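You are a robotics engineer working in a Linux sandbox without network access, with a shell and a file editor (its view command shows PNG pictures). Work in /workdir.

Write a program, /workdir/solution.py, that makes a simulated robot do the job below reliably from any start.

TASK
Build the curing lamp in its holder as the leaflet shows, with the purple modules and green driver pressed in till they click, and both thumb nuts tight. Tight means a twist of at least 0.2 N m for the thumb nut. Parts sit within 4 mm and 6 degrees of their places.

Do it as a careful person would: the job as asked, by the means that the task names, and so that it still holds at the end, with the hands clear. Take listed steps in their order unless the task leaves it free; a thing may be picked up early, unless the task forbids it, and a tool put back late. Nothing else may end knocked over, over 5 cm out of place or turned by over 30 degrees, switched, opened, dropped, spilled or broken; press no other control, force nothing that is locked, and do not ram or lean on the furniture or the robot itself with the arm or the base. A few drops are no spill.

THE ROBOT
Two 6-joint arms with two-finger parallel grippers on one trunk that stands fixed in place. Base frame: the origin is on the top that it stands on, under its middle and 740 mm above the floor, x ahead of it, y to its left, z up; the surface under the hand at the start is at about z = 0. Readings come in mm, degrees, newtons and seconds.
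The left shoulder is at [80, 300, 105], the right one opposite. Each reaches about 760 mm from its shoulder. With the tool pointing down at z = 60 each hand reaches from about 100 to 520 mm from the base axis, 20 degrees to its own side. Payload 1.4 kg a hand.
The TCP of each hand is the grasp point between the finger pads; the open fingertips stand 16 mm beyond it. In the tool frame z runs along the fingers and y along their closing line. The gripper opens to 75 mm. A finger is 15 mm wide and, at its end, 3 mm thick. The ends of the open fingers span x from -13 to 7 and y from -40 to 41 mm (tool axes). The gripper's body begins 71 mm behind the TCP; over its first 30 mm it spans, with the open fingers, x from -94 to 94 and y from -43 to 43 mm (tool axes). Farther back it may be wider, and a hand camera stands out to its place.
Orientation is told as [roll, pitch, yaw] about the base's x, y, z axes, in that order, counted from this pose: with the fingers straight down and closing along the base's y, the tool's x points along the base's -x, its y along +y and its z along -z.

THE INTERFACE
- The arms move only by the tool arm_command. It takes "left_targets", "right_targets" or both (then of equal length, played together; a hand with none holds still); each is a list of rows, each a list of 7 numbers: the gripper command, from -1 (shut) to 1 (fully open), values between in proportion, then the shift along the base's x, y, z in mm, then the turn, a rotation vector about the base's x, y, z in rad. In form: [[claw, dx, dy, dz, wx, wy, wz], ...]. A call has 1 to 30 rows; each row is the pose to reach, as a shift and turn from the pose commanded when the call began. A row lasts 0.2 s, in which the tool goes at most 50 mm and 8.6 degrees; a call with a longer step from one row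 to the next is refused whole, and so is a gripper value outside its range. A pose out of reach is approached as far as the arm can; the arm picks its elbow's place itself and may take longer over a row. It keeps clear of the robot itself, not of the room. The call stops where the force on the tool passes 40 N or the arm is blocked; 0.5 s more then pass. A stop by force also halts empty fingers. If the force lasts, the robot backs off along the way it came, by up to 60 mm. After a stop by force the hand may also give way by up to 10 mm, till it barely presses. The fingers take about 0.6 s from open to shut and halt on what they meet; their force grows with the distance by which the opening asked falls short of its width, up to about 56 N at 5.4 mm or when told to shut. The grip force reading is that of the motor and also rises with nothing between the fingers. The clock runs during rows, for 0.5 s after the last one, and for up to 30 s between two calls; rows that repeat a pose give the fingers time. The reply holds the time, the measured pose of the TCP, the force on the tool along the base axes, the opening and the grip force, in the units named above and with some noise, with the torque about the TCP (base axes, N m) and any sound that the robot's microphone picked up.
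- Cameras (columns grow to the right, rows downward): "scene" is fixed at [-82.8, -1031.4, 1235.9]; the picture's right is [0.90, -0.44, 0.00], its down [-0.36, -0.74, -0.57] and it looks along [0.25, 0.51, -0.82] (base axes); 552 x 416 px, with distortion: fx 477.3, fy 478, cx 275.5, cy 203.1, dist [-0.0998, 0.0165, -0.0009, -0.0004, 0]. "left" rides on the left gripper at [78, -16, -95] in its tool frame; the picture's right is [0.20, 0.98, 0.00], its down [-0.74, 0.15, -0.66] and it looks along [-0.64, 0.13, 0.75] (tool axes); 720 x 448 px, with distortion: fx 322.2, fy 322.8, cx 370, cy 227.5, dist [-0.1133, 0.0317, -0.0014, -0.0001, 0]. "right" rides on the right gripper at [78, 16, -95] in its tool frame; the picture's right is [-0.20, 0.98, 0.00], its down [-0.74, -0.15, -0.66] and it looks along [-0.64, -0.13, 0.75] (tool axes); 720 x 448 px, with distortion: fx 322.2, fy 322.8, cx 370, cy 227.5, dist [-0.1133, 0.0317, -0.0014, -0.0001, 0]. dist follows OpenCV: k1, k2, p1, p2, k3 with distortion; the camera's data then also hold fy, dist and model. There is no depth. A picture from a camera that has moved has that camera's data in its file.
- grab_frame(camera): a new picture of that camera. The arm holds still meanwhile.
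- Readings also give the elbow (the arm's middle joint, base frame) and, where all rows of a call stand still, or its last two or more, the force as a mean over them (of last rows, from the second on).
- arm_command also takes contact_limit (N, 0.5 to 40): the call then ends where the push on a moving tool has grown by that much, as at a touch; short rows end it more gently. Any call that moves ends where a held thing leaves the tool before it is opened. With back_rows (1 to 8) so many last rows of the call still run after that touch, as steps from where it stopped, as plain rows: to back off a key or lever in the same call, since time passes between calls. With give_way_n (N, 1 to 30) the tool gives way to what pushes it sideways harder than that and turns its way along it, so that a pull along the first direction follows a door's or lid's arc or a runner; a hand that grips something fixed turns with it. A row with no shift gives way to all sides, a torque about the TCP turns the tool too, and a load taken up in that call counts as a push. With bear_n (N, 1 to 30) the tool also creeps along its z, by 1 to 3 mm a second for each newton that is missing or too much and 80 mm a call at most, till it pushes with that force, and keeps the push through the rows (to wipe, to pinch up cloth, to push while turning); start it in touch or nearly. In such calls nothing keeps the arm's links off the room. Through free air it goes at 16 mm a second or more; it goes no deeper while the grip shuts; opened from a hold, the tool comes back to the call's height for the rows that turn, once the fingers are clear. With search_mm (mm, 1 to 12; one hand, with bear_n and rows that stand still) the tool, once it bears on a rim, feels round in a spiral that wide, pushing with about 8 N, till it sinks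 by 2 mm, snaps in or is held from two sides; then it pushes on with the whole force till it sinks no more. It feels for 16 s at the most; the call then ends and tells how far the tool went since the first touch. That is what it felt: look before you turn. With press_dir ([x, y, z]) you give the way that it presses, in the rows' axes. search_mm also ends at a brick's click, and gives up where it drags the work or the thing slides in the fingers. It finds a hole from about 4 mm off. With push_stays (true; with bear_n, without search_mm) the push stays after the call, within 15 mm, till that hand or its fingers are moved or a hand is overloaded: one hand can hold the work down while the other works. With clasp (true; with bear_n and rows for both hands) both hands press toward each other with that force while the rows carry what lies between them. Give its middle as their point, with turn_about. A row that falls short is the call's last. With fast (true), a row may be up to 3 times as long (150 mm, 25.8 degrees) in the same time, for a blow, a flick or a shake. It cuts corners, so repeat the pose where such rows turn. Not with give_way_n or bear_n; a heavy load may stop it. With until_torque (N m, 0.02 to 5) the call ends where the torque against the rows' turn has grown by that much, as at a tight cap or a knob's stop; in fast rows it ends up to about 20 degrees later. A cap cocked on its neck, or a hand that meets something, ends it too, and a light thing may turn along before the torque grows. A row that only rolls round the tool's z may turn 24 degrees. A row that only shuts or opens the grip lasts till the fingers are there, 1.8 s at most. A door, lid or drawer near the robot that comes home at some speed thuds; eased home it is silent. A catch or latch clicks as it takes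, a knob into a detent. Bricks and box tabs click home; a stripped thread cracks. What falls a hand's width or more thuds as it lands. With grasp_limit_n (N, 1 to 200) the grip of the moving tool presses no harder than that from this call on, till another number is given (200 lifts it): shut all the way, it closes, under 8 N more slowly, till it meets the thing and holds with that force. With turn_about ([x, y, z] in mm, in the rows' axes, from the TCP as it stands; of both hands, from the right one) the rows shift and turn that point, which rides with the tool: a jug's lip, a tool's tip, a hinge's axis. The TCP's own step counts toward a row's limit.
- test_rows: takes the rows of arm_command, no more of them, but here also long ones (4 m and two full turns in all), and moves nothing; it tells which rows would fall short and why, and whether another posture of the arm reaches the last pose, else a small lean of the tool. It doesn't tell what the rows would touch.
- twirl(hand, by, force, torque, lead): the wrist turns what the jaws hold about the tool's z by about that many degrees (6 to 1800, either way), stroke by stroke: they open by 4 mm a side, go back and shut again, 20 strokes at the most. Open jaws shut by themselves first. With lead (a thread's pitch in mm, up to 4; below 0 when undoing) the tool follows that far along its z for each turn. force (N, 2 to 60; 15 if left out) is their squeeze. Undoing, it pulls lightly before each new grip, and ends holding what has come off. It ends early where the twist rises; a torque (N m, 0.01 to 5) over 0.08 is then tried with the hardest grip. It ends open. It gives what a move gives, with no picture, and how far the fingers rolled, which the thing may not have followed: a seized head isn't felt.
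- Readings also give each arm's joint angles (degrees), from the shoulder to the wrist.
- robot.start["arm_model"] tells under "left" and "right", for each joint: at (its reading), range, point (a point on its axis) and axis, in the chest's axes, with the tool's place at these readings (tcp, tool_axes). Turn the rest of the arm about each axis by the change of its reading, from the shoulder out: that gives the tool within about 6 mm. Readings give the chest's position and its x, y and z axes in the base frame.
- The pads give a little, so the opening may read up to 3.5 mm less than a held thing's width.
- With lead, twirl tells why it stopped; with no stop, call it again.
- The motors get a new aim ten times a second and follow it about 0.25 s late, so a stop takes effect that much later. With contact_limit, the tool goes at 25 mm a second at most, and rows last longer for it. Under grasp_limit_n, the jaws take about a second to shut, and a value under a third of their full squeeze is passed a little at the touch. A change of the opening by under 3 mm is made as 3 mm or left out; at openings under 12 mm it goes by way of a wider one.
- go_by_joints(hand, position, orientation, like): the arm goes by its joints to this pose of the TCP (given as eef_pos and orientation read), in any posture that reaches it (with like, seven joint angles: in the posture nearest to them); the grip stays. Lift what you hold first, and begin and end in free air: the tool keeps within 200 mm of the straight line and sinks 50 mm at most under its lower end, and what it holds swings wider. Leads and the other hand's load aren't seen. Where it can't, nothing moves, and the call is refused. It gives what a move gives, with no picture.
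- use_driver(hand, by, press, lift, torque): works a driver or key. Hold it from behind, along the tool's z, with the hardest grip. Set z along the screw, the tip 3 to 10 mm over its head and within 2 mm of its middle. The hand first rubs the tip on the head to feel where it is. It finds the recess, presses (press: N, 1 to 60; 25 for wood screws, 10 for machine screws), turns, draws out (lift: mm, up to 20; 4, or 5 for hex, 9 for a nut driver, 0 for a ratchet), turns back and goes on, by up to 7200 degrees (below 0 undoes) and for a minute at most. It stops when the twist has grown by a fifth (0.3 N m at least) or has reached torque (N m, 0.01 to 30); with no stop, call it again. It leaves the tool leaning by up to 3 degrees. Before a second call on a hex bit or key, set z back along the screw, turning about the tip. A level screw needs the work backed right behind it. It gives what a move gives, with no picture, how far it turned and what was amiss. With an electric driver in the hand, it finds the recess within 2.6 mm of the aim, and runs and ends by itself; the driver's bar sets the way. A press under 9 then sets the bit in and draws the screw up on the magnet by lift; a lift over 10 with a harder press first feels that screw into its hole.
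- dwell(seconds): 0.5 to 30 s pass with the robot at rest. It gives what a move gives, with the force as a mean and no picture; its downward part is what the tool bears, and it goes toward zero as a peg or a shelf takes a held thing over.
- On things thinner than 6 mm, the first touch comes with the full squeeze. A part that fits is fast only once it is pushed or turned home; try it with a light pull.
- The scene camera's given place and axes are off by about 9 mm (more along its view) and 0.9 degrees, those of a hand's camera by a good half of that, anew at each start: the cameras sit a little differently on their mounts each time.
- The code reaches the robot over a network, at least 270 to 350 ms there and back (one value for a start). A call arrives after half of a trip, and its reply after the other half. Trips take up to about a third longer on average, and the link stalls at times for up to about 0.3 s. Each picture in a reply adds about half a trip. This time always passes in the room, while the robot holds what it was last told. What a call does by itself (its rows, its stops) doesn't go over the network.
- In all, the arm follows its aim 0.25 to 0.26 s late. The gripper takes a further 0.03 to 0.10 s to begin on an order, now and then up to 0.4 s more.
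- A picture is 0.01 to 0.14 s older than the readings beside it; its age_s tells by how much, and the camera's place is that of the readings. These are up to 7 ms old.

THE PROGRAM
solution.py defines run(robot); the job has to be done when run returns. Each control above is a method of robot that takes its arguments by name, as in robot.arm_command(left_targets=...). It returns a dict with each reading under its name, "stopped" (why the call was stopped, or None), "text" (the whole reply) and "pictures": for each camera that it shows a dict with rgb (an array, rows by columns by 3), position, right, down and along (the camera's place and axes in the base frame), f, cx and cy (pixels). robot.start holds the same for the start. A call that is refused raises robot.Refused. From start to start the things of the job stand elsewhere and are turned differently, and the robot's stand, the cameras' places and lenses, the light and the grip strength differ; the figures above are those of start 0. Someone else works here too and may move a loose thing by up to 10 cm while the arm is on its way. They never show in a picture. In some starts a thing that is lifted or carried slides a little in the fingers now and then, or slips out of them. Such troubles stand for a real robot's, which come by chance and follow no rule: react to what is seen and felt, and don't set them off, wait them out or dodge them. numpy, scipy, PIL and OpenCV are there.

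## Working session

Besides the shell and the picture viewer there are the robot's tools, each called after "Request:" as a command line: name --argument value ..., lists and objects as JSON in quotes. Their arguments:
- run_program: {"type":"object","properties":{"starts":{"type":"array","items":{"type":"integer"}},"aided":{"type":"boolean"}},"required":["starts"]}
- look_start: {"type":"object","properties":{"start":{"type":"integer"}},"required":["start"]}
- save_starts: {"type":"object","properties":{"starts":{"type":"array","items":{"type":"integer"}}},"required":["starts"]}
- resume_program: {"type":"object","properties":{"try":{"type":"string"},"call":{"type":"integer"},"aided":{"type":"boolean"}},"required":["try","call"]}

Start 0 reads:
clock: 0.0
left_eef_pos: [396.5, 295.9, 115.0]
left_orientation: [-0.4, 1.0, 0.1]
left_contact_force: [0.2, -0.7, 0.4]
left_moment: [-0.01, -0.02, -0.04]
left_grip_width: 75.0
left_grip_force: 0.0
left_joint angles: [0.4, 25.3, 0.0, 76.1, 79.7, 89.6, 0.6]
left_elbow: [193.0, 299.0, 344.1]
right_eef_pos: [397.9, -296.5, 120.6]
right_orientation: [0.1, 1.5, -0.3]
right_contact_force: [0.1, -0.2, -1.3]
right_moment: [-0.01, -0.01, -0.02]
right_grip_width: 75.0
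right_grip_force: 0.0
right_joint angles: [0.4, 26.2, 0.0, 73.5, 81.8, 89.9, 0.7]
right_elbow: [196.9, -298.7, 342.1]
chest position: [0.1, 0.0, 105.0]
chest axes: [[1.0, 0.0, 0.0], [0.0, 1.0, 0.0], [0.0, 0.0, 1.0]]
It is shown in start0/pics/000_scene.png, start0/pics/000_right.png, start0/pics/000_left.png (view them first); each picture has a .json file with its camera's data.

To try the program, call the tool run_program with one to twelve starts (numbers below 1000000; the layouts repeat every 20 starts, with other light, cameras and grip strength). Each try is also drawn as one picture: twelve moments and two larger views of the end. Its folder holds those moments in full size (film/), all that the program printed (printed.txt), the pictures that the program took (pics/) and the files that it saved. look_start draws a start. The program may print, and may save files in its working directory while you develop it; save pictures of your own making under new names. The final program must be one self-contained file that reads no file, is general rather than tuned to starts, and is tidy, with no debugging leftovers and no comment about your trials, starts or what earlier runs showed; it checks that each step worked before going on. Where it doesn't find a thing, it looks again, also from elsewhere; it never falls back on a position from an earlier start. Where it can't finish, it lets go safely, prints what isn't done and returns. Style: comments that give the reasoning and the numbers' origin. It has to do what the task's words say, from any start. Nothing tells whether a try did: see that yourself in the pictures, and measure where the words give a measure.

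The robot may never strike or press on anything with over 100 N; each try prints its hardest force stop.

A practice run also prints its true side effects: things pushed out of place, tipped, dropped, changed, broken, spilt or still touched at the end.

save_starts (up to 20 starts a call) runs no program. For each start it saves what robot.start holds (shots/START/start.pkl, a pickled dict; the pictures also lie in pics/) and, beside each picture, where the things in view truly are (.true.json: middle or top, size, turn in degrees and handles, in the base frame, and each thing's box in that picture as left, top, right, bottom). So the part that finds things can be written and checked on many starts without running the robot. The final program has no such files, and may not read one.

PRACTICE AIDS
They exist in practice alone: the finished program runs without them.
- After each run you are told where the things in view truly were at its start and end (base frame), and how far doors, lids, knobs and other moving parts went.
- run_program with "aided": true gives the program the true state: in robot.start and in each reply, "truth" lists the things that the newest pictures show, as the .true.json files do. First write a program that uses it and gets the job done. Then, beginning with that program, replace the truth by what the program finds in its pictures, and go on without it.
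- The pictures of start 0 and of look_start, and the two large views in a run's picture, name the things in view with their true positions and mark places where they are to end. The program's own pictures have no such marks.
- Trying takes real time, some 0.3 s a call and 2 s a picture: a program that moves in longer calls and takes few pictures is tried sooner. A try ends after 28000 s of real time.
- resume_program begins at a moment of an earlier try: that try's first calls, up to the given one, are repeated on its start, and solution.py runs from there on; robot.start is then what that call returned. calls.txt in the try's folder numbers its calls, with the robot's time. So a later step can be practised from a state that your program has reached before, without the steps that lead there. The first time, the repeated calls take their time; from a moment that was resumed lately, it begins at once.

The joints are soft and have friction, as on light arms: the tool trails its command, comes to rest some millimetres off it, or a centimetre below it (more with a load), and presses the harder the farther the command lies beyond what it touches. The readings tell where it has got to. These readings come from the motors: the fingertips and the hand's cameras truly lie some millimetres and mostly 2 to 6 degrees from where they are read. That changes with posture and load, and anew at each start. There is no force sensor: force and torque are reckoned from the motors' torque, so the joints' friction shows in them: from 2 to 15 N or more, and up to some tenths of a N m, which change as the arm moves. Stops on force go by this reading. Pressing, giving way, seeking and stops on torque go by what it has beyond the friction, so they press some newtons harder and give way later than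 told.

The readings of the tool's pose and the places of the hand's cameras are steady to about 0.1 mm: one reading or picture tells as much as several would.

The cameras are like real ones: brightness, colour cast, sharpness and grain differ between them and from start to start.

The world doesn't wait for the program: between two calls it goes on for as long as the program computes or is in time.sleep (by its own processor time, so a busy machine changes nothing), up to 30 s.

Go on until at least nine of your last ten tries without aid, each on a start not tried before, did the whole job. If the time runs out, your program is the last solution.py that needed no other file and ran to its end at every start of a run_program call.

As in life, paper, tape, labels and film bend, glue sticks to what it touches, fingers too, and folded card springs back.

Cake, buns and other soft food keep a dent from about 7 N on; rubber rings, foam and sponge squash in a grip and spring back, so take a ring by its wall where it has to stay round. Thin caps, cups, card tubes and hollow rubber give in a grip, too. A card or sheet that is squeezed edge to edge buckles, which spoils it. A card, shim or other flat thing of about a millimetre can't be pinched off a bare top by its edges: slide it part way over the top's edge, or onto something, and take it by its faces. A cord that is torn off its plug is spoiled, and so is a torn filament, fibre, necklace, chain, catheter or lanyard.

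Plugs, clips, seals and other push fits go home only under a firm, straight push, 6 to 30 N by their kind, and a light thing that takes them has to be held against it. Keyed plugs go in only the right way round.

```bash
cd /workdir; ls -laR . | head -50; cat start0/pics/*.json; nproc; free -g; python3 -c "import cv2, scipy, numpy; print(cv2.__version__, scipy.__version__, numpy.__version__)"; pip list 2>/dev/null
```

```text
.:
total 16
drwxr-xr-x  4 agent agent 4096 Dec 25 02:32 .
drwxr-xr-x 22 root  root  4096 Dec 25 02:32 ..
drwxr-xr-x  2 agent agent 4096 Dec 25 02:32 pics
drwxr-xr-x  3 agent agent 4096 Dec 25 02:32 start0

./pics:
total 8
drwxr-xr-x 2 agent agent 4096 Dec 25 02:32 .
drwxr-xr-x 4 agent agent 4096 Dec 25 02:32 ..

./start0:
total 12
drwxr-xr-x 3 agent agent 4096 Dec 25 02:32 .
drwxr-xr-x 4 agent agent 4096 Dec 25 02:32 ..
drwxr-xr-x 2 agent agent 4096 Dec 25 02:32 pics

./start0/pics:
total 1152
drwxr-xr-x 2 agent agent   4096 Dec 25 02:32 .
drwxr-xr-x 3 agent agent   4096 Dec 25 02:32 ..
-rw-r--r-- 1 agent agent    275 Jan  1  1970 000_left.json
-rw-r--r-- 1 agent agent 441085 Jan  1  1970 000_left.png
-rw-r--r-- 1 agent agent    278 Jan  1  1970 000_right.json
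-rw-r--r-- 1 agent agent 392854 Jan  1  1970 000_right.png
-rw-r--r-- 1 agent agent    277 Jan  1  1970 000_scene.json
-rw-r--r-- 1 agent agent 319799 Jan  1  1970 000_scene.png
{"position": [319.6, 279.9, 210.3], "right": [-0.2048, 0.9788, -0.0027], "down": [0.7501, 0.1587, 0.642], "along": [0.6289, 0.1294, -0.7666], "f": 322.2, "cx": 370.0, "cy": 227.5, "fy": 322.8, "dist": [-0.1133, 0.0317, -0.0014, -0.0001, 0], "model": "radial", "age_s": 0.028}{"position": [322.2, -279.6, 218.3], "right": [0.2073, 0.9783, -0.0037], "down": [0.7556, -0.1577, 0.6358], "along": [0.6214, -0.1345, -0.7719], "f": 322.2, "cx": 370.0, "cy": 227.5, "fy": 322.8, "dist": [-0.1133, 0.0317, -0.0014, -0.0001, 0], "model": "radial", "age_s": 0.047}{"position": [-82.8, -1031.4, 1235.9], "right": [0.8992, -0.4375, 0.0], "down": [-0.3588, -0.7376, -0.572], "along": [0.2503, 0.5144, -0.8202], "f": 477.3, "cx": 275.5, "cy": 203.1, "fy": 478.0, "dist": [-0.0998, 0.0165, -0.0009, -0.0004, 0], "model": "radial", "age_s": 0.065}2
               total        used        free      shared  buff/cache   available
Mem:               3           0           3           0           0           3
Swap:              0           0           0
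4.12.0 1.16.1 2.3.5
```

View /workdir/start0/pics/000_scene.png

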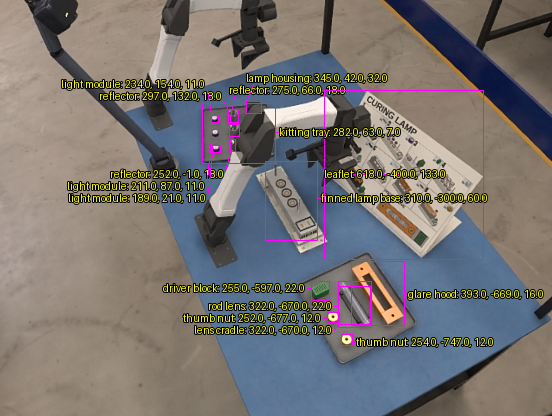

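View /workdir/start0/pics/000_right.png

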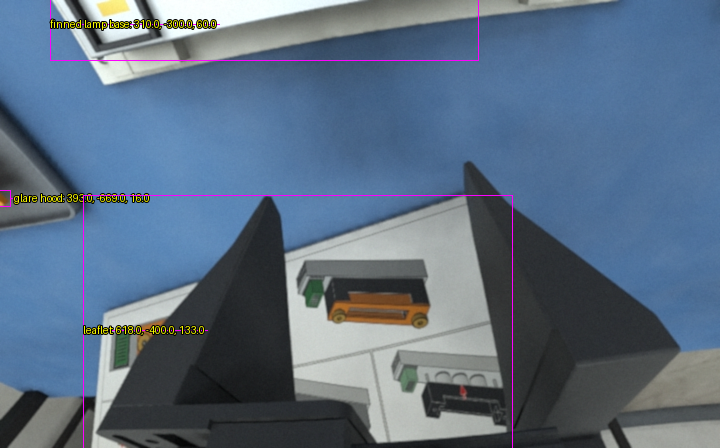

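View /workdir/start0/pics/000_left.png

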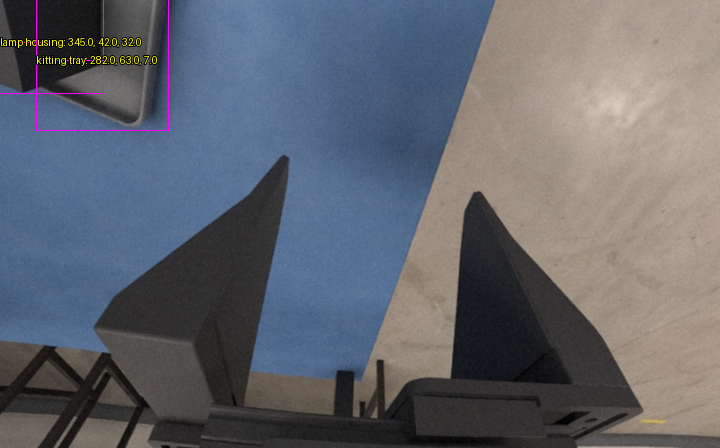

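Request:
save_starts --starts '[0,1,2,3,4,5,6,7,8,9,10,11,12,13,14,15,16,17,18,19]'

```text
shots/0: start.pkl, pics/000_scene.true.json, pics/000_right.true.json, pics/000_left.true.json
shots/1: start.pkl, pics/000_scene.true.json, pics/000_right.true.json, pics/000_left.true.json
shots/2: start.pkl, pics/000_scene.true.json, pics/000_right.true.json, pics/000_left.true.json
shots/3: start.pkl, pics/000_scene.true.json, pics/000_right.true.json, pics/000_left.true.json
shots/4: start.pkl, pics/000_scene.true.json, pics/000_right.true.json, pics/000_left.true.json
shots/5: start.pkl, pics/000_scene.true.json, pics/000_right.true.json, pics/000_left.true.json
shots/6: start.pkl, pics/000_scene.true.json, pics/000_right.true.json, pics/000_left.true.json
shots/7: start.pkl, pics/000_scene.true.json, pics/000_right.true.json, pics/000_left.true.json
shots/8: start.pkl, pics/000_scene.true.json, pics/000_right.true.json, pics/000_left.true.json
shots/9: start.pkl, pics/000_scene.true.json, pics/000_right.true.json, pics/000_left.true.json
shots/10: start.pkl, pics/000_scene.true.json, pics/000_right.true.json, pics/000_left.true.json
shots/11: start.pkl, pics/000_scene.true.json, pics/000_right.true.json, pics/000_left.true.json
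shots/12: start.pkl, pics/000_scene.true.json, pics/000_right.true.json, pics/000_left.true.json
shots/13: start.pkl, pics/000_scene.true.json, pics/000_right.true.json, pics/000_left.true.json
shots/14: start.pkl, pics/000_scene.true.json, pics/000_right.true.json, pics/000_left.true.json
shots/15: start.pkl, pics/000_scene.true.json, pics/000_right.true.json, pics/000_left.true.json
shots/16: start.pkl, pics/000_scene.true.json, pics/000_right.true.json, pics/000_left.true.json
shots/17: start.pkl, pics/000_scene.true.json, pics/000_right.true.json, pics/000_left.true.json
shots/18: start.pkl, pics/000_scene.true.json, pics/000_right.true.json, pics/000_left.true.json
shots/19: start.pkl, pics/000_scene.true.json, pics/000_right.true.json, pics/000_left.true.json
```

Request:
look_start --start 1

```text
clock: 0.0
left_eef_pos: [397.2, 296.2, 115.3]
left_orientation: [-0.3, 0.7, 0.0]
left_contact_force: [-1.4, -0.8, -0.1]
left_moment: [0.02, 0.0, 0.01]
left_grip_width: 75.0
left_grip_force: 0.0
left_joint angles: [0.4, 25.2, 0.0, 76.0, 79.5, 89.7, 0.5]
left_elbow: [192.0, 298.9, 344.0]
right_eef_pos: [397.4, -295.9, 120.5]
right_orientation: [0.4, 1.6, -0.1]
right_contact_force: [-0.8, -0.4, -0.6]
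right_moment: [0.03, 0.02, 0.01]
right_grip_width: 75.0
right_grip_force: 0.0
right_joint angles: [0.4, 26.2, 0.0, 73.5, 81.9, 89.6, 0.6]
right_elbow: [196.9, -299.0, 341.9]
chest position: [-0.1, -0.0, 104.9]
chest axes: [[1.0, 0.0, 0.0], [0.0, 1.0, 0.0], [0.0, 0.0, 1.0]]
pictures: runs/002_start1/pics/000_scene.png, runs/002_start1/pics/000_right.png, runs/002_start1/pics/000_left.png
```

```bash
cd /workdir; ls -R shots/0; cat shots/0/pics/000_scene.true.json; echo; cat shots/0/pics/000_right.true.json; python3 -c "
import pickle
d=pickle.load(open('shots/0/start.pkl','rb'))
for k,v in d.items():
    if k=='pictures':
        for c,p in v.items(): print(c,{a:(b if a!='rgb' else b.shape) for a,b in p.items()})
    else: print(k,repr(v))
"
```

```text
shots/0:
pics
start.pkl

shots/0/pics:
000_left.json
000_left.png
000_left.true.json
000_right.json
000_right.png
000_right.true.json
000_scene.json
000_scene.png
000_scene.true.json
{"time_s": 0.0, "things": [{"name": "reflector", "centre": [297.0, 132.0, 18.0], "size": [33.0, 33.0, 28.0], "yaw": -109.0, "tilt": 0, "foot_top_z": [4.0, 32.0], "box": [228, 109, 238, 122]}, {"name": "reflector", "centre": [275.0, 66.0, 18.0], "size": [33.0, 33.0, 28.0], "yaw": -109.0, "tilt": 0, "foot_top_z": [4.0, 32.0], "box": [229, 124, 239, 136]}, {"name": "reflector", "centre": [252.0, -1.0, 18.0], "size": [33.0, 33.0, 28.0], "yaw": -109.0, "tilt": 0, "foot_top_z": [4.0, 32.0], "box": [230, 139, 235, 151]}, {"name": "lamp housing", "centre": [345.0, 42.0, 32.0], "size": [184.0, 50.0, 56.0], "yaw": -109.0, "tilt": 0, "foot_top_z": [4.0, 61.0], "box": [246, 101, 261, 113]}, {"name": "rod lens", "centre": [322.0, -670.0, 22.0], "size": [20.0, 20.0, 135.0], "yaw": 1.0, "tilt": 90, "foot_top_z": [12.0, 32.0], "box": [338, 281, 371, 327]},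 {"name": "glare hood", "centre": [393.0, -669.0, 16.0], "size": [184.0, 50.0, 24.0], "yaw": -89.0, "tilt": 0, "foot_top_z": [4.0, 29.0], "box": [351, 261, 404, 325]}, {"name": "light module", "centre": [234.0, 154.0, 11.0], "size": [24.0, 24.0, 14.0], "yaw": -109.0, "tilt": 0, "foot_top_z": [4.0, 18.0], "box": [211, 115, 218, 122]}, {"name": "light module", "centre": [211.0, 87.0, 11.0], "size": [24.0, 24.0, 14.0], "yaw": -109.0, "tilt": 0, "foot_top_z": [4.0, 18.0], "box": [211, 129, 219, 137]}, {"name": "light module", "centre": [189.0, 21.0, 11.0], "size": [24.0, 24.0, 14.0], "yaw": -109.0, "tilt": 0, "foot_top_z": [4.0, 18.0], "box": [212, 145, 220, 152]}, {"name": "thumb nut", "centre": [252.0, -677.0, 12.0], "size": [26.0, 26.0, 16.0], "yaw": -89.0, "tilt": 0, "foot_top_z": [4.0, 20.0], "box": [327, 312, 339, 322]}, {"name": "thumb nut", "centre": [254.0, -747.0, 12.0], "size": [26.0, 26.0, 16.0], "yaw": -89.0, "tilt": 0, "foot_top_z": [4.0, 20.0], "box": [341, 334, 352, 345]}, {"name": "driver block", "centre": [255.0, -597.0, 22.0], "size": [26.0, 44.0, 36.0], "yaw": -89.0, "tilt": 0, "foot_top_z": [4.0, 40.0], "box": [311, 281, 329, 300]}, {"name": "finned lamp base", "centre": [310.0, -300.0, 60.0], "size": [250.0, 56.0, 107.0], "yaw": -90.0, "tilt": 0, "foot_top_z": [6.0, 113.0], "box": [265, 161, 317, 240]}, {"name": "leaflet", "centre": [618.0, -400.0, 133.0], "size": [420.0, 193.0, 265.0], "yaw": -76.0, "tilt": 0, "foot_top_z": [0.0, 265.0], "box": [324, 90, 483, 259]}, {"name": "kitting tray", "centre": [282.0, 63.0, 7.0], "size": [250.0, 240.0, 14.0], "yaw": -109.0, "tilt": 0, "foot_top_z": [0.0, 14.0], "box": [202, 103, 275, 163]}, {"name": "lens cradle", "centre": [322.0, -670.0, 12.0], "size": [100.0, 36.0, 16.0], "yaw": -89.0, "tilt": 0, "foot_top_z":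 [4.0, 20.0], "box": [338, 286, 370, 324]}]}
{"time_s": 0.0, "things": [{"name": "reflector", "centre": [297.0, 132.0, 18.0], "size": [33.0, 33.0, 28.0], "yaw": -109.0, "tilt": 0, "foot_top_z": [4.0, 32.0]}, {"name": "reflector", "centre": [275.0, 66.0, 18.0], "size": [33.0, 33.0, 28.0], "yaw": -109.0, "tilt": 0, "foot_top_z": [4.0, 32.0]}, {"name": "reflector", "centre": [252.0, -1.0, 18.0], "size": [33.0, 33.0, 28.0], "yaw": -109.0, "tilt": 0, "foot_top_z": [4.0, 32.0]}, {"name": "lamp housing", "centre": [345.0, 42.0, 32.0], "size": [184.0, 50.0, 56.0], "yaw": -109.0, "tilt": 0, "foot_top_z": [4.0, 61.0]}, {"name": "rod lens", "centre": [322.0, -670.0, 22.0], "size": [20.0, 20.0, 135.0], "yaw": 1.0, "tilt": 90, "foot_top_z": [12.0, 32.0]}, {"name": "glare hood", "centre": [393.0, -669.0, 16.0], "size": [184.0, 50.0, 24.0], "yaw": -89.0, "tilt": 0, "foot_top_z": [4.0, 29.0], "box": [-3, 190, 10, 206]}, {"name": "light module", "centre": [234.0, 154.0, 11.0], "size": [24.0, 24.0, 14.0], "yaw": -109.0, "tilt": 0, "foot_top_z": [4.0, 18.0]}, {"name": "light module", "centre": [211.0, 87.0, 11.0], "size": [24.0, 24.0, 14.0], "yaw": -109.0, "tilt": 0, "foot_top_z": [4.0, 18.0]}, {"name": "light module", "centre": [189.0, 21.0, 11.0], "size": [24.0, 24.0, 14.0], "yaw": -109.0, "tilt": 0, "foot_top_z": [4.0, 18.0]}, {"name": "thumb nut", "centre": [252.0, -677.0, 12.0], "size": [26.0, 26.0, 16.0], "yaw": -89.0, "tilt": 0, "foot_top_z": [4.0, 20.0]}, {"name": "thumb nut", "centre": [254.0, -747.0, 12.0], "size": [26.0, 26.0, 16.0], "yaw": -89.0, "tilt": 0, "foot_top_z": [4.0, 20.0]}, {"name": "driver block", "centre": [255.0, -597.0, 22.0], "size": [26.0, 44.0, 36.0], "yaw": -89.0, "tilt": 0, "foot_top_z": [4.0, 40.0]}, {"name": "finned lamp base", "centre": [310.0, -300.0, 60.0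], "size": [250.0, 56.0, 107.0], "yaw": -90.0, "tilt": 0, "foot_top_z": [6.0, 113.0], "box": [50, -15, 478, 60]}, {"name": "leaflet", "centre": [618.0, -400.0, 133.0], "size": [420.0, 193.0, 265.0], "yaw": -76.0, "tilt": 0, "foot_top_z": [0.0, 265.0], "box": [83, 195, 512, 467]}, {"name": "kitting tray", "centre": [282.0, 63.0, 7.0], "size": [250.0, 240.0, 14.0], "yaw": -109.0, "tilt": 0, "foot_top_z": [0.0, 14.0]}, {"name": "lens cradle", "centre": [322.0, -670.0, 12.0], "size": [100.0, 36.0, 16.0], "yaw": -89.0, "tilt": 0, "foot_top_z": [4.0, 20.0]}]}stopped None
text 'clock: 0.0\nleft_eef_pos: [396.5, 295.9, 115.0]\nleft_orientation: [-0.4, 1.0, 0.1]\nleft_contact_force: [0.2, -0.7, 0.4]\nleft_moment: [-0.01, -0.02, -0.04]\nleft_grip_width: 75.0\nleft_grip_force: 0.0\nleft_joint angles: [0.4, 25.3, 0.0, 76.1, 79.7, 89.6, 0.6]\nleft_elbow: [193.0, 299.0, 344.1]\nright_eef_pos: [397.9, -296.5, 120.6]\nright_orientation: [0.1, 1.5, -0.3]\nright_contact_force: [0.1, -0.2, -1.3]\nright_moment: [-0.01, -0.01, -0.02]\nright_grip_width: 75.0\nright_grip_force: 0.0\nright_joint angles: [0.4, 26.2, 0.0, 73.5, 81.8, 89.9, 0.7]\nright_elbow: [196.9, -298.7, 342.1]\nchest position: [0.1, 0.0, 105.0]\nchest axes: [[1.0, 0.0, 0.0], [0.0, 1.0, 0.0], [0.0, 0.0, 1.0]]'
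clock 0.0
left_eef_pos [396.5, 295.9, 115.0]
left_orientation [-0.4, 1.0, 0.1]
left_contact_force [0.2, -0.7, 0.4]
left_moment [-0.01, -0.02, -0.04]
left_grip_width 75.0
left_grip_force 0.0
left_joint angles [0.4, 25.3, 0.0, 76.1, 79.7, 89.6, 0.6]
left_elbow [193.0, 299.0, 344.1]
right_eef_pos [397.9, -296.5, 120.6]
right_orientation [0.1, 1.5, -0.3]
right_contact_force [0.1, -0.2, -1.3]
right_moment [-0.01, -0.01, -0.02]
right_grip_width 75.0
right_grip_force 0.0
right_joint angles [0.4, 26.2, 0.0, 73.5, 81.8, 89.9, 0.7]
right_elbow [196.9, -298.7, 342.1]
chest position [0.1, 0.0, 105.0]
chest axes [[1.0, 0.0, 0.0], [0.0, 1.0, 0.0], [0.0, 0.0, 1.0]]
scene {'position': array([  -82.8, -1031.4,  1235.9]), 'right': array([ 0.8992, -0.4375,  0.    ]), 'down': array([-0.3588, -0.7376, -0.572 ]), 'along': array([ 0.2503,  0.5144, -0.8202]), 'f': 477.3, 'cx': 275.5, 'cy': 203.1, 'fy': 478.0, 'dist': array([-0.0998,  0.0165, -0.0009, -0.0004,  0.    ]), 'model': 'radial', 'age_s': 0.065, 'rgb': (416, 552, 3)}
right {'position': array([ 322.2, -279.6,  218.3]), 'right': array([ 0.2073,  0.9783, -0.0037]), 'down': array([ 0.7556, -0.1577,  0.6358]), 'along': array([ 0.6214, -0.1345, -0.7719]), 'f': 322.2, 'cx': 370.0, 'cy': 227.5, 'fy': 322.8, 'dist': array([-1.133e-01,  3.170e-02, -1.400e-03, -1.000e-04,  0.000e+00]), 'model': 'radial', 'age_s': 0.047, 'rgb': (448, 720, 3)}
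left {'position': array([319.6, 279.9, 210.3]), 'right': array([-0.2048,  0.9788, -0.0027]), 'down': array([0.7501, 0.1587, 0.642 ]), 'along': array([ 0.6289,  0.1294, -0.7666]), 'f': 322.2, 'cx': 370.0, 'cy': 227.5, 'fy': 322.8, 'dist': array([-1.133e-01,  3.170e-02, -1.400e-03, -1.000e-04,  0.000e+00]), 'model': 'radial', 'age_s': 0.028, 'rgb': (448, 720, 3)}
arm_model {'left': {'at': [0.44, 25.29, 0.0, 76.06, 79.65, 89.64, 0.56], 'range': [[-148.0, 173.0], [-88.0, 118.0], [0.0, 0.0], [2.0, 175.0], [-88.0, 88.0], [2.0, 178.0], [-118.0, 118.0]], 'point': [[60.0, 300.0, -40.9], [80.0, 299.8, 0.0], [80.0, 299.8, 0.0], [192.8, 298.9, 238.7], [444.8, 297.0, 249.3], [483.0, 296.7, 174.6], [442.9, 296.8, 140.0]], 'axis': [[0.0, 0.0, -1.0], [0.0077, 1.0, 0.0], [0.0, 0.0, 0.0], [0.0077, 1.0, 0.0], [0.0077, 1.0, 0.0], [0.9998, -0.0077, -0.0176], [0.0176, 0.0062, 0.9998]], 'slides': [False, False, False, False, False, False, False], 'tcp': [396.6, 295.9, 9.8], 'tool_axes': [[-0.9998, -0.002, 0.0176], [-0.0021, 1.0, -0.0062], [-0.0176, -0.0062, -0.9998]]}, 'right': {'at': [0.41, 26.24, 0.0, 73.48, 81.83, 89.85, 0.67], 'range': [[-148.0, 173.0], [-88.0, 118.0], [0.0, 0.0], [2.0, 175.0], [-88.0, 88.0], [2.0, 178.0], [-118.0, 118.0]], 'point': [[60.0, -300.0, -40.9], [80.0, -299.8, 0.0], [80.0, -299.8, 0.0], [196.7, -299.0, 236.8], [448.3, -297.2, 254.6], [485.8, -296.9, 179.6], [445.4, -297.1, 145.4]], 'axis': [[0.0, 0.0, 1.0], [-0.0072, 1.0, 0.0], [0.0, 0.0, 0.0], [-0.0072, 1.0, 0.0], [-0.0072, 1.0, 0.0], [-0.9996, -0.0072, 0.0269], [-0.027, 0.0024, -0.9996]], 'slides': [False, False, False, False, False, False, False], 'tcp': [397.9, -296.6, 15.6], 'tool_axes': [[-0.9996, 0.0044, 0.027], [0.0044, 1.0, 0.0023], [-0.027, 0.0024, -0.9996]]}}
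```

View /workdir/runs/002_start1/pics/000_scene.png

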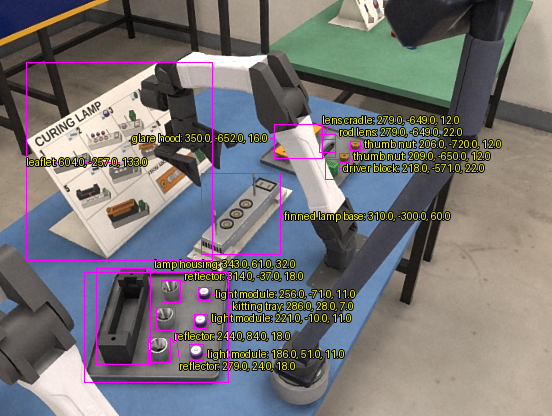

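```bash
cd /workdir; mkdir -p v; python3 -c "
import pickle,cv2,numpy as np,json
ims=[]
for s in range(20):
    d=pickle.load(open(f'shots/{s}/start.pkl','rb'))
    p=d['pictures']['scene']
    im=p['rgb'][:,:,::-1].copy()
    print(s,im.shape,p['position'],p['f'],[ (c,d['pictures'][c]['rgb'].shape,d['pictures'][c]['f']) for c in ('left','right')], d['right_eef_pos'],d['chest position'])
    cv2.putText(im,str(s),(5,25),0,1,(0,0,255),2)
    ims.append(cv2.resize(im,(552,416)))
for k in range(2):
    a=ims[k*10:k*10+10]+[np.zeros_like(ims[0])]*2
    cv2.imwrite(f'v/scenes{k}.png',np.vstack([np.hstack(a[i*3:i*3+3]) for i in range(4)]))
for s in range(20):
    t=json.load(open(f'shots/{s}/pics/000_scene.true.json'))['things']
    print(s)
    for x in t: print('    ',x['name'],x['centre'],x['size'],x['yaw'],x['tilt'])
" > v/out.txt; head -20 v/out.txt; grep -v "^[0-9]* (" v/out.txt | head -120
```

```text
0 (416, 552, 3) [  -82.8 -1031.4  1235.9] 477.3 [('left', (448, 720, 3), 322.2), ('right', (448, 720, 3), 322.2)] [397.9, -296.5, 120.6] [0.1, 0.0, 105.0]
1 (416, 552, 3) [-206.6  448.   808.2] 514.2 [('left', (448, 720, 3), 322.2), ('right', (448, 720, 3), 322.2)] [397.4, -295.9, 120.5] [-0.1, -0.0, 104.9]
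2 (416, 552, 3) [-205.2  541.1  674.8] 460.3 [('left', (448, 720, 3), 322.2), ('right', (448, 720, 3), 322.2)] [398.1, -296.0, 120.5] [-0.1, -0.0, 104.9]
3 (416, 552, 3) [   55.7 -1195.3   366.3] 497.7 [('left', (448, 720, 3), 322.2), ('right', (448, 720, 3), 322.2)] [397.2, -296.1, 120.6] [0.1, -0.1, 104.9]
4 (416, 552, 3) [ -49.9 -949.8 1566.9] 512.9 [('left', (448, 720, 3), 322.2), ('right', (448, 720, 3), 322.2)] [397.7, -295.8, 126.8] [-0.1, -0.0, 105.0]
5 (416, 552, 3) [-139.4  563.   848.2] 434.6 [('left', (448, 720, 3), 322.2), ('right', (448, 720, 3), 322.2)] [397.4, -296.0, 120.7] [-0.1, -0.1, 104.9]
6 (416, 552, 3) [ -14.6 -171.7 1137.5] 407.2 [('left', (448, 720, 3), 322.2), ('right', (448, 720, 3), 322.2)] [399.0, -296.4, 127.0] [0.0, 0.1, 104.9]
7 (416, 552, 3) [-448.9 -758.1  736.1] 400.6 [('left', (448, 720, 3), 322.2), ('right', (448, 720, 3), 322.2)] [397.8, -295.6, 120.7] [0.1, 0.1, 105.1]
8 (416, 552, 3) [-420.6 -863.6 1196.7] 512.9 [('left', (448, 720, 3), 322.2), ('right', (448, 720, 3), 322.2)] [398.4, -296.3, 120.6] [0.0, 0.0, 105.0]
9 (416, 552, 3) [-332.5 -971.1 1231.1] 512.9 [('left', (448, 720, 3), 322.2), ('right', (448, 720, 3), 322.2)] [397.5, -296.1, 120.5] [-0.0, -0.0, 105.0]
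10 (416, 552, 3) [-403.6 -875.1  683.7] 418.5 [('left', (448, 720, 3), 322.2), ('right', (448, 720, 3), 322.2)] [398.0, -295.9, 120.7] [-0.1, -0.1, 105.1]
11 (416, 552, 3) [-126.7 -786.   958.8] 455.3 [('left', (448, 720, 3), 322.2), ('right', (448, 720, 3), 322.2)] [398.3, -296.4, 120.4] [-0.0, -0.0, 105.0]
12 (416, 552, 3) [-332.  -811.6  337. ] 410.8 [('left', (448, 720, 3), 322.2), ('right', (448, 720, 3), 322.2)] [397.3, -296.1, 125.6] [0.0, 0.1, 104.8]
13 (416, 552, 3) [-231.2 -107.9 1469.6] 512.9 [('left', (448, 720, 3), 322.2), ('right', (448, 720, 3), 322.2)] [397.3, -296.0, 120.2] [0.1, -0.0, 105.1]
14 (416, 552, 3) [  -98.4 -1061.7  1220.7] 512.9 [('left', (448, 720, 3), 322.2), ('right', (448, 720, 3), 322.2)] [397.4, -295.9, 120.7] [-0.1, 0.2, 104.9]
15 (416, 552, 3) [ -756.6 -1123.2   506.9] 516.0 [('left', (448, 720, 3), 322.2), ('right', (448, 720, 3), 322.2)] [397.2, -295.9, 125.9] [-0.0, 0.1, 104.9]
16 (416, 552, 3) [-699.6  505.2  860. ] 512.9 [('left', (448, 720, 3), 322.2), ('right', (448, 720, 3), 322.2)] [397.5, -295.7, 120.5] [0.0, 0.1, 105.0]
17 (416, 552, 3) [ -35.2 -268.6 1177.6] 416.4 [('left', (448, 720, 3), 322.2), ('right', (448, 720, 3), 322.2)] [397.4, -296.1, 121.0] [0.1, 0.1, 104.9]
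18 (416, 552, 3) [-313.5  639.4  654. ] 516.8 [('left', (448, 720, 3), 322.2), ('right', (448, 720, 3), 322.2)] [397.3, -296.6, 120.7] [-0.1, -0.1, 105.0]
19 (416, 552, 3) [-130.5 -411.7 1120.3] 417.2 [('left', (448, 720, 3), 322.2), ('right', (448, 720, 3), 322.2)] [397.7, -296.1, 120.6] [-0.0, -0.1, 105.2]
0
     reflector [297.0, 132.0, 18.0] [33.0, 33.0, 28.0] -109.0 0
     reflector [275.0, 66.0, 18.0] [33.0, 33.0, 28.0] -109.0 0
     reflector [252.0, -1.0, 18.0] [33.0, 33.0, 28.0] -109.0 0
     lamp housing [345.0, 42.0, 32.0] [184.0, 50.0, 56.0] -109.0 0
     rod lens [322.0, -670.0, 22.0] [20.0, 20.0, 135.0] 1.0 90
     glare hood [393.0, -669.0, 16.0] [184.0, 50.0, 24.0] -89.0 0
     light module [234.0, 154.0, 11.0] [24.0, 24.0, 14.0] -109.0 0
     light module [211.0, 87.0, 11.0] [24.0, 24.0, 14.0] -109.0 0
     light module [189.0, 21.0, 11.0] [24.0, 24.0, 14.0] -109.0 0
     thumb nut [252.0, -677.0, 12.0] [26.0, 26.0, 16.0] -89.0 0
     thumb nut [254.0, -747.0, 12.0] [26.0, 26.0, 16.0] -89.0 0
     driver block [255.0, -597.0, 22.0] [26.0, 44.0, 36.0] -89.0 0
     finned lamp base [310.0, -300.0, 60.0] [250.0, 56.0, 107.0] -90.0 0
     leaflet [618.0, -400.0, 133.0] [420.0, 193.0, 265.0] -76.0 0
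     kitting tray [282.0, 63.0, 7.0] [250.0, 240.0, 14.0] -109.0 0
     lens cradle [322.0, -670.0, 12.0] [100.0, 36.0, 16.0] -89.0 0
1
     reflector [244.0, 84.0, 18.0] [33.0, 33.0, 28.0] -60.0 0
     reflector [279.0, 24.0, 18.0] [33.0, 33.0, 28.0] -60.0 0
     reflector [314.0, -37.0, 18.0] [33.0, 33.0, 28.0] -60.0 0
     lamp housing [343.0, 61.0, 32.0] [184.0, 50.0, 56.0] -60.0 0
     rod lens [279.0, -649.0, 22.0] [20.0, 20.0, 135.0] -2.0 90
     glare hood [350.0, -652.0, 16.0] [184.0, 50.0, 24.0] -93.0 0
     light module [186.0, 51.0, 11.0] [24.0, 24.0, 14.0] -60.0 0
     light module [221.0, -10.0, 11.0] [24.0, 24.0, 14.0] -60.0 0
     light module [256.0, -71.0, 11.0] [24.0, 24.0, 14.0] -60.0 0
     thumb nut [209.0, -650.0, 12.0] [26.0, 26.0, 16.0] -93.0 0
     thumb nut [206.0, -720.0, 12.0] [26.0, 26.0, 16.0] -93.0 0
     driver block [218.0, -571.0, 22.0] [26.0, 44.0, 36.0] -93.0 0
     finned lamp base [310.0, -300.0, 60.0] [250.0, 56.0, 107.0] -90.0 0
     leaflet [604.0, -257.0, 133.0] [420.0, 193.0, 265.0] -89.0 0
     kitting tray [286.0, 28.0, 7.0] [250.0, 240.0, 14.0] -60.0 0
     lens cradle [279.0, -649.0, 12.0] [100.0, 36.0, 16.0] -93.0 0
2
     reflector [331.0, 313.0, 18.0] [33.0, 33.0, 28.0] -106.0 0
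     reflector [311.0, 246.0, 18.0] [33.0, 33.0, 28.0] -106.0 0
     lamp housing [382.0, 225.0, 32.0] [184.0, 50.0, 56.0] -106.0 0
     rod lens [307.0, -425.0, 22.0] [20.0, 20.0, 135.0] -14.0 90
     glare hood [376.0, -443.0, 16.0] [184.0, 50.0, 24.0] -104.0 0
     light module [267.0, 332.0, 11.0] [24.0, 24.0, 14.0] -106.0 0
     light module [247.0, 265.0, 11.0] [24.0, 24.0, 14.0] -106.0 0
     thumb nut [238.0, -413.0, 12.0] [26.0, 26.0, 16.0] -104.0 0
     thumb nut [221.0, -481.0, 12.0] [26.0, 26.0, 16.0] -104.0 0
     driver block [262.0, -337.0, 22.0] [26.0, 44.0, 36.0] -104.0 0
     kitting tray [319.0, 244.0, 7.0] [250.0, 240.0, 14.0] -106.0 0
     lens cradle [307.0, -425.0, 12.0] [100.0, 36.0, 16.0] -104.0 0
     kitting tray [312.0, -427.0, 7.0] [250.0, 240.0, 14.0] -104.0 0
     finned lamp base [310.0, -100.0, 60.0] [250.0, 56.0, 107.0] -90.0 0
     leaflet [629.0, -209.0, 133.0] [420.0, 193.0, 265.0] -79.0 0
3
     reflector [266.0, 125.0, 18.0] [33.0, 33.0, 28.0] -71.0 0
     reflector [288.0, 58.0, 18.0] [33.0, 33.0, 28.0] -71.0 0
     reflector [310.0, -8.0, 18.0] [33.0, 33.0, 28.0] -71.0 0
     lamp housing [358.0, 82.0, 32.0] [184.0, 50.0, 56.0] -71.0 0
     rod lens [272.0, -625.0, 22.0] [20.0, 20.0, 135.0] -23.0 90
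     glare hood [337.0, -653.0, 16.0] [184.0, 50.0, 24.0] -113.0 0
     light module [202.0, 104.0, 11.0] [24.0, 24.0, 14.0] -71.0 0
     light module [225.0, 37.0, 11.0] [24.0, 24.0, 14.0] -71.0 0
     light module [247.0, -29.0, 11.0] [24.0, 24.0, 14.0] -71.0 0
     thumb nut [205.0, -602.0, 12.0] [26.0, 26.0, 16.0] -113.0 0
     thumb nut [178.0, -667.0, 12.0] [26.0, 26.0, 16.0] -113.0 0
     driver block [241.0, -531.0, 22.0] [26.0, 44.0, 36.0] -113.0 0
     finned lamp base [310.0, -300.0, 60.0] [250.0, 56.0, 107.0] -90.0 0
     leaflet [615.0, -311.0, 133.0] [420.0, 193.0, 265.0] -79.0 0
     kitting tray [296.0, 61.0, 7.0] [250.0, 240.0, 14.0] -71.0 0
     lens cradle [272.0, -625.0, 12.0] [100.0, 36.0, 16.0] -113.0 0
4
     reflector [315.0, 379.0, 18.0] [33.0, 33.0, 28.0] -103.0 0
     reflector [299.0, 311.0, 18.0] [33.0, 33.0, 28.0] -103.0 0
     reflector [282.0, 243.0, 18.0] [33.0, 33.0, 28.0] -103.0 0
     lamp housing [371.0, 294.0, 32.0] [184.0, 50.0, 56.0] -103.0 0
     rod lens [308.0, -360.0, 22.0] [20.0, 20.0, 135.0] 3.0 90
     glare hood [379.0, -356.0, 16.0] [184.0, 50.0, 24.0] -87.0 0
     light module [250.0, 395.0, 11.0] [24.0, 24.0, 14.0] -103.0 0
     light module [234.0, 327.0, 11.0] [24.0, 24.0, 14.0] -103.0 0
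     light module [217.0, 259.0, 11.0] [24.0, 24.0, 14.0] -103.0 0
     thumb nut [239.0, -368.0, 12.0] [26.0, 26.0, 16.0] -87.0 0
     thumb nut [242.0, -438.0, 12.0] [26.0, 26.0, 16.0] -87.0 0
     driver block [240.0, -288.0, 22.0] [26.0, 44.0, 36.0] -87.0 0
     kitting tray [306.0, 309.0, 7.0] [250.0, 240.0, 14.0] -103.0 0
     lens cradle [308.0, -360.0, 12.0] [100.0, 36.0, 16.0] -87.0 0
     kitting tray [313.0, -360.0, 7.0] [250.0, 240.0, 14.0] -87.0 0
     leaflet [629.0, -113.0, 133.0] [420.0, 193.0, 265.0] -75.0 0
5
     reflector [349.0, 441.0, 18.0] [33.0, 33.0, 28.0] -93.0 0
     reflector [346.0, 371.0, 18.0] [33.0, 33.0, 28.0] -93.0 0
     reflector [343.0, 302.0, 18.0] [33.0, 33.0, 28.0] -93.0 0
     lamp housing [420.0, 368.0, 32.0] [184.0, 50.0, 56.0] -93.0 0
     rod lens [287.0, -325.0, 22.0] [20.0, 20.0, 135.0] -18.0 90
     glare hood [354.0, -347.0, 16.0] [184.0, 50.0, 24.0] -108.0 0
     light module [282.0, 445.0, 11.0] [24.0, 24.0, 14.0] -93.0 0
     light module [279.0, 375.0, 11.0] [24.0, 24.0, 14.0] -93.0 0
     light module [276.0, 305.0, 11.0] [24.0, 24.0, 14.0] -93.0 0
     thumb nut [218.0, -308.0, 12.0] [26.0, 26.0, 16.0] -108.0 0
     thumb nut [197.0, -375.0, 12.0] [26.0, 26.0, 16.0] -108.0 0
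     driver block [248.0, -234.0, 22.0] [26.0, 44.0, 36.0] -108.0 0
     kitting tray [354.0, 371.0, 7.0] [250.0, 240.0, 14.0] -93.0 0
     lens cradle [287.0, -325.0, 12.0] [100.0, 36.0, 16.0] -108.0 0
     kitting tray [291.0, -326.0, 7.0] [250.0, 240.0, 14.0] -108.0 0
     leaflet [600.0, -140.0, 133.0] [420.0, 193.0, 265.0] -78.0 0
6
     reflector [257.0, 104.0, 18.0] [33.0, 33.0, 28.0] -69.0 0
     reflector [282.0, 39.0, 18.0] [33.0, 33.0, 28.0] -69.0 0
     reflector [307.0, -27.0, 18.0] [33.0, 33.0, 28.0] -69.0 0
     lamp housing [351.0, 65.0, 32.0] [184.0, 50.0, 56.0] -69.0 0
     rod lens [271.0, -613.0, 22.0] [20.0, 20.0, 135.0] -1.0 90
     glare hood [342.0, -615.0, 16.0] [184.0, 50.0, 24.0] -91.0 0
     light module [195.0, 80.0, 11.0] [24.0, 24.0, 14.0] -69.0 0
     light module [219.0, 15.0, 11.0] [24.0, 24.0, 14.0] -69.0 0
     light module [244.0, -51.0, 11.0] [24.0, 24.0, 14.0] -69.0 0
     thumb nut [201.0, -617.0, 12.0] [26.0, 26.0, 16.0] -91.0 0
     thumb nut [199.0, -687.0, 12.0] [26.0, 26.0, 16.0] -91.0 0
     driver block [207.0, -537.0, 22.0] [26.0, 44.0, 36.0] -91.0 0
     finned lamp base [310.0, -300.0, 60.0] [250.0, 56.0, 107.0] -90.0 0
     leaflet [642.0, -352.0, 133.0] [420.0, 193.0, 265.0] -90.0 0
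     kitting tray [290.0, 41.0, 7.0] [250.0, 240.0, 14.0] -69.0 0
     lens cradle [271.0, -613.0, 12.0] [100.0, 36.0, 16.0] -91.0 0
7
     reflector [227.0, 71.0, 18.0] [33.0, 33.0, 28.0] -69.0 0
```

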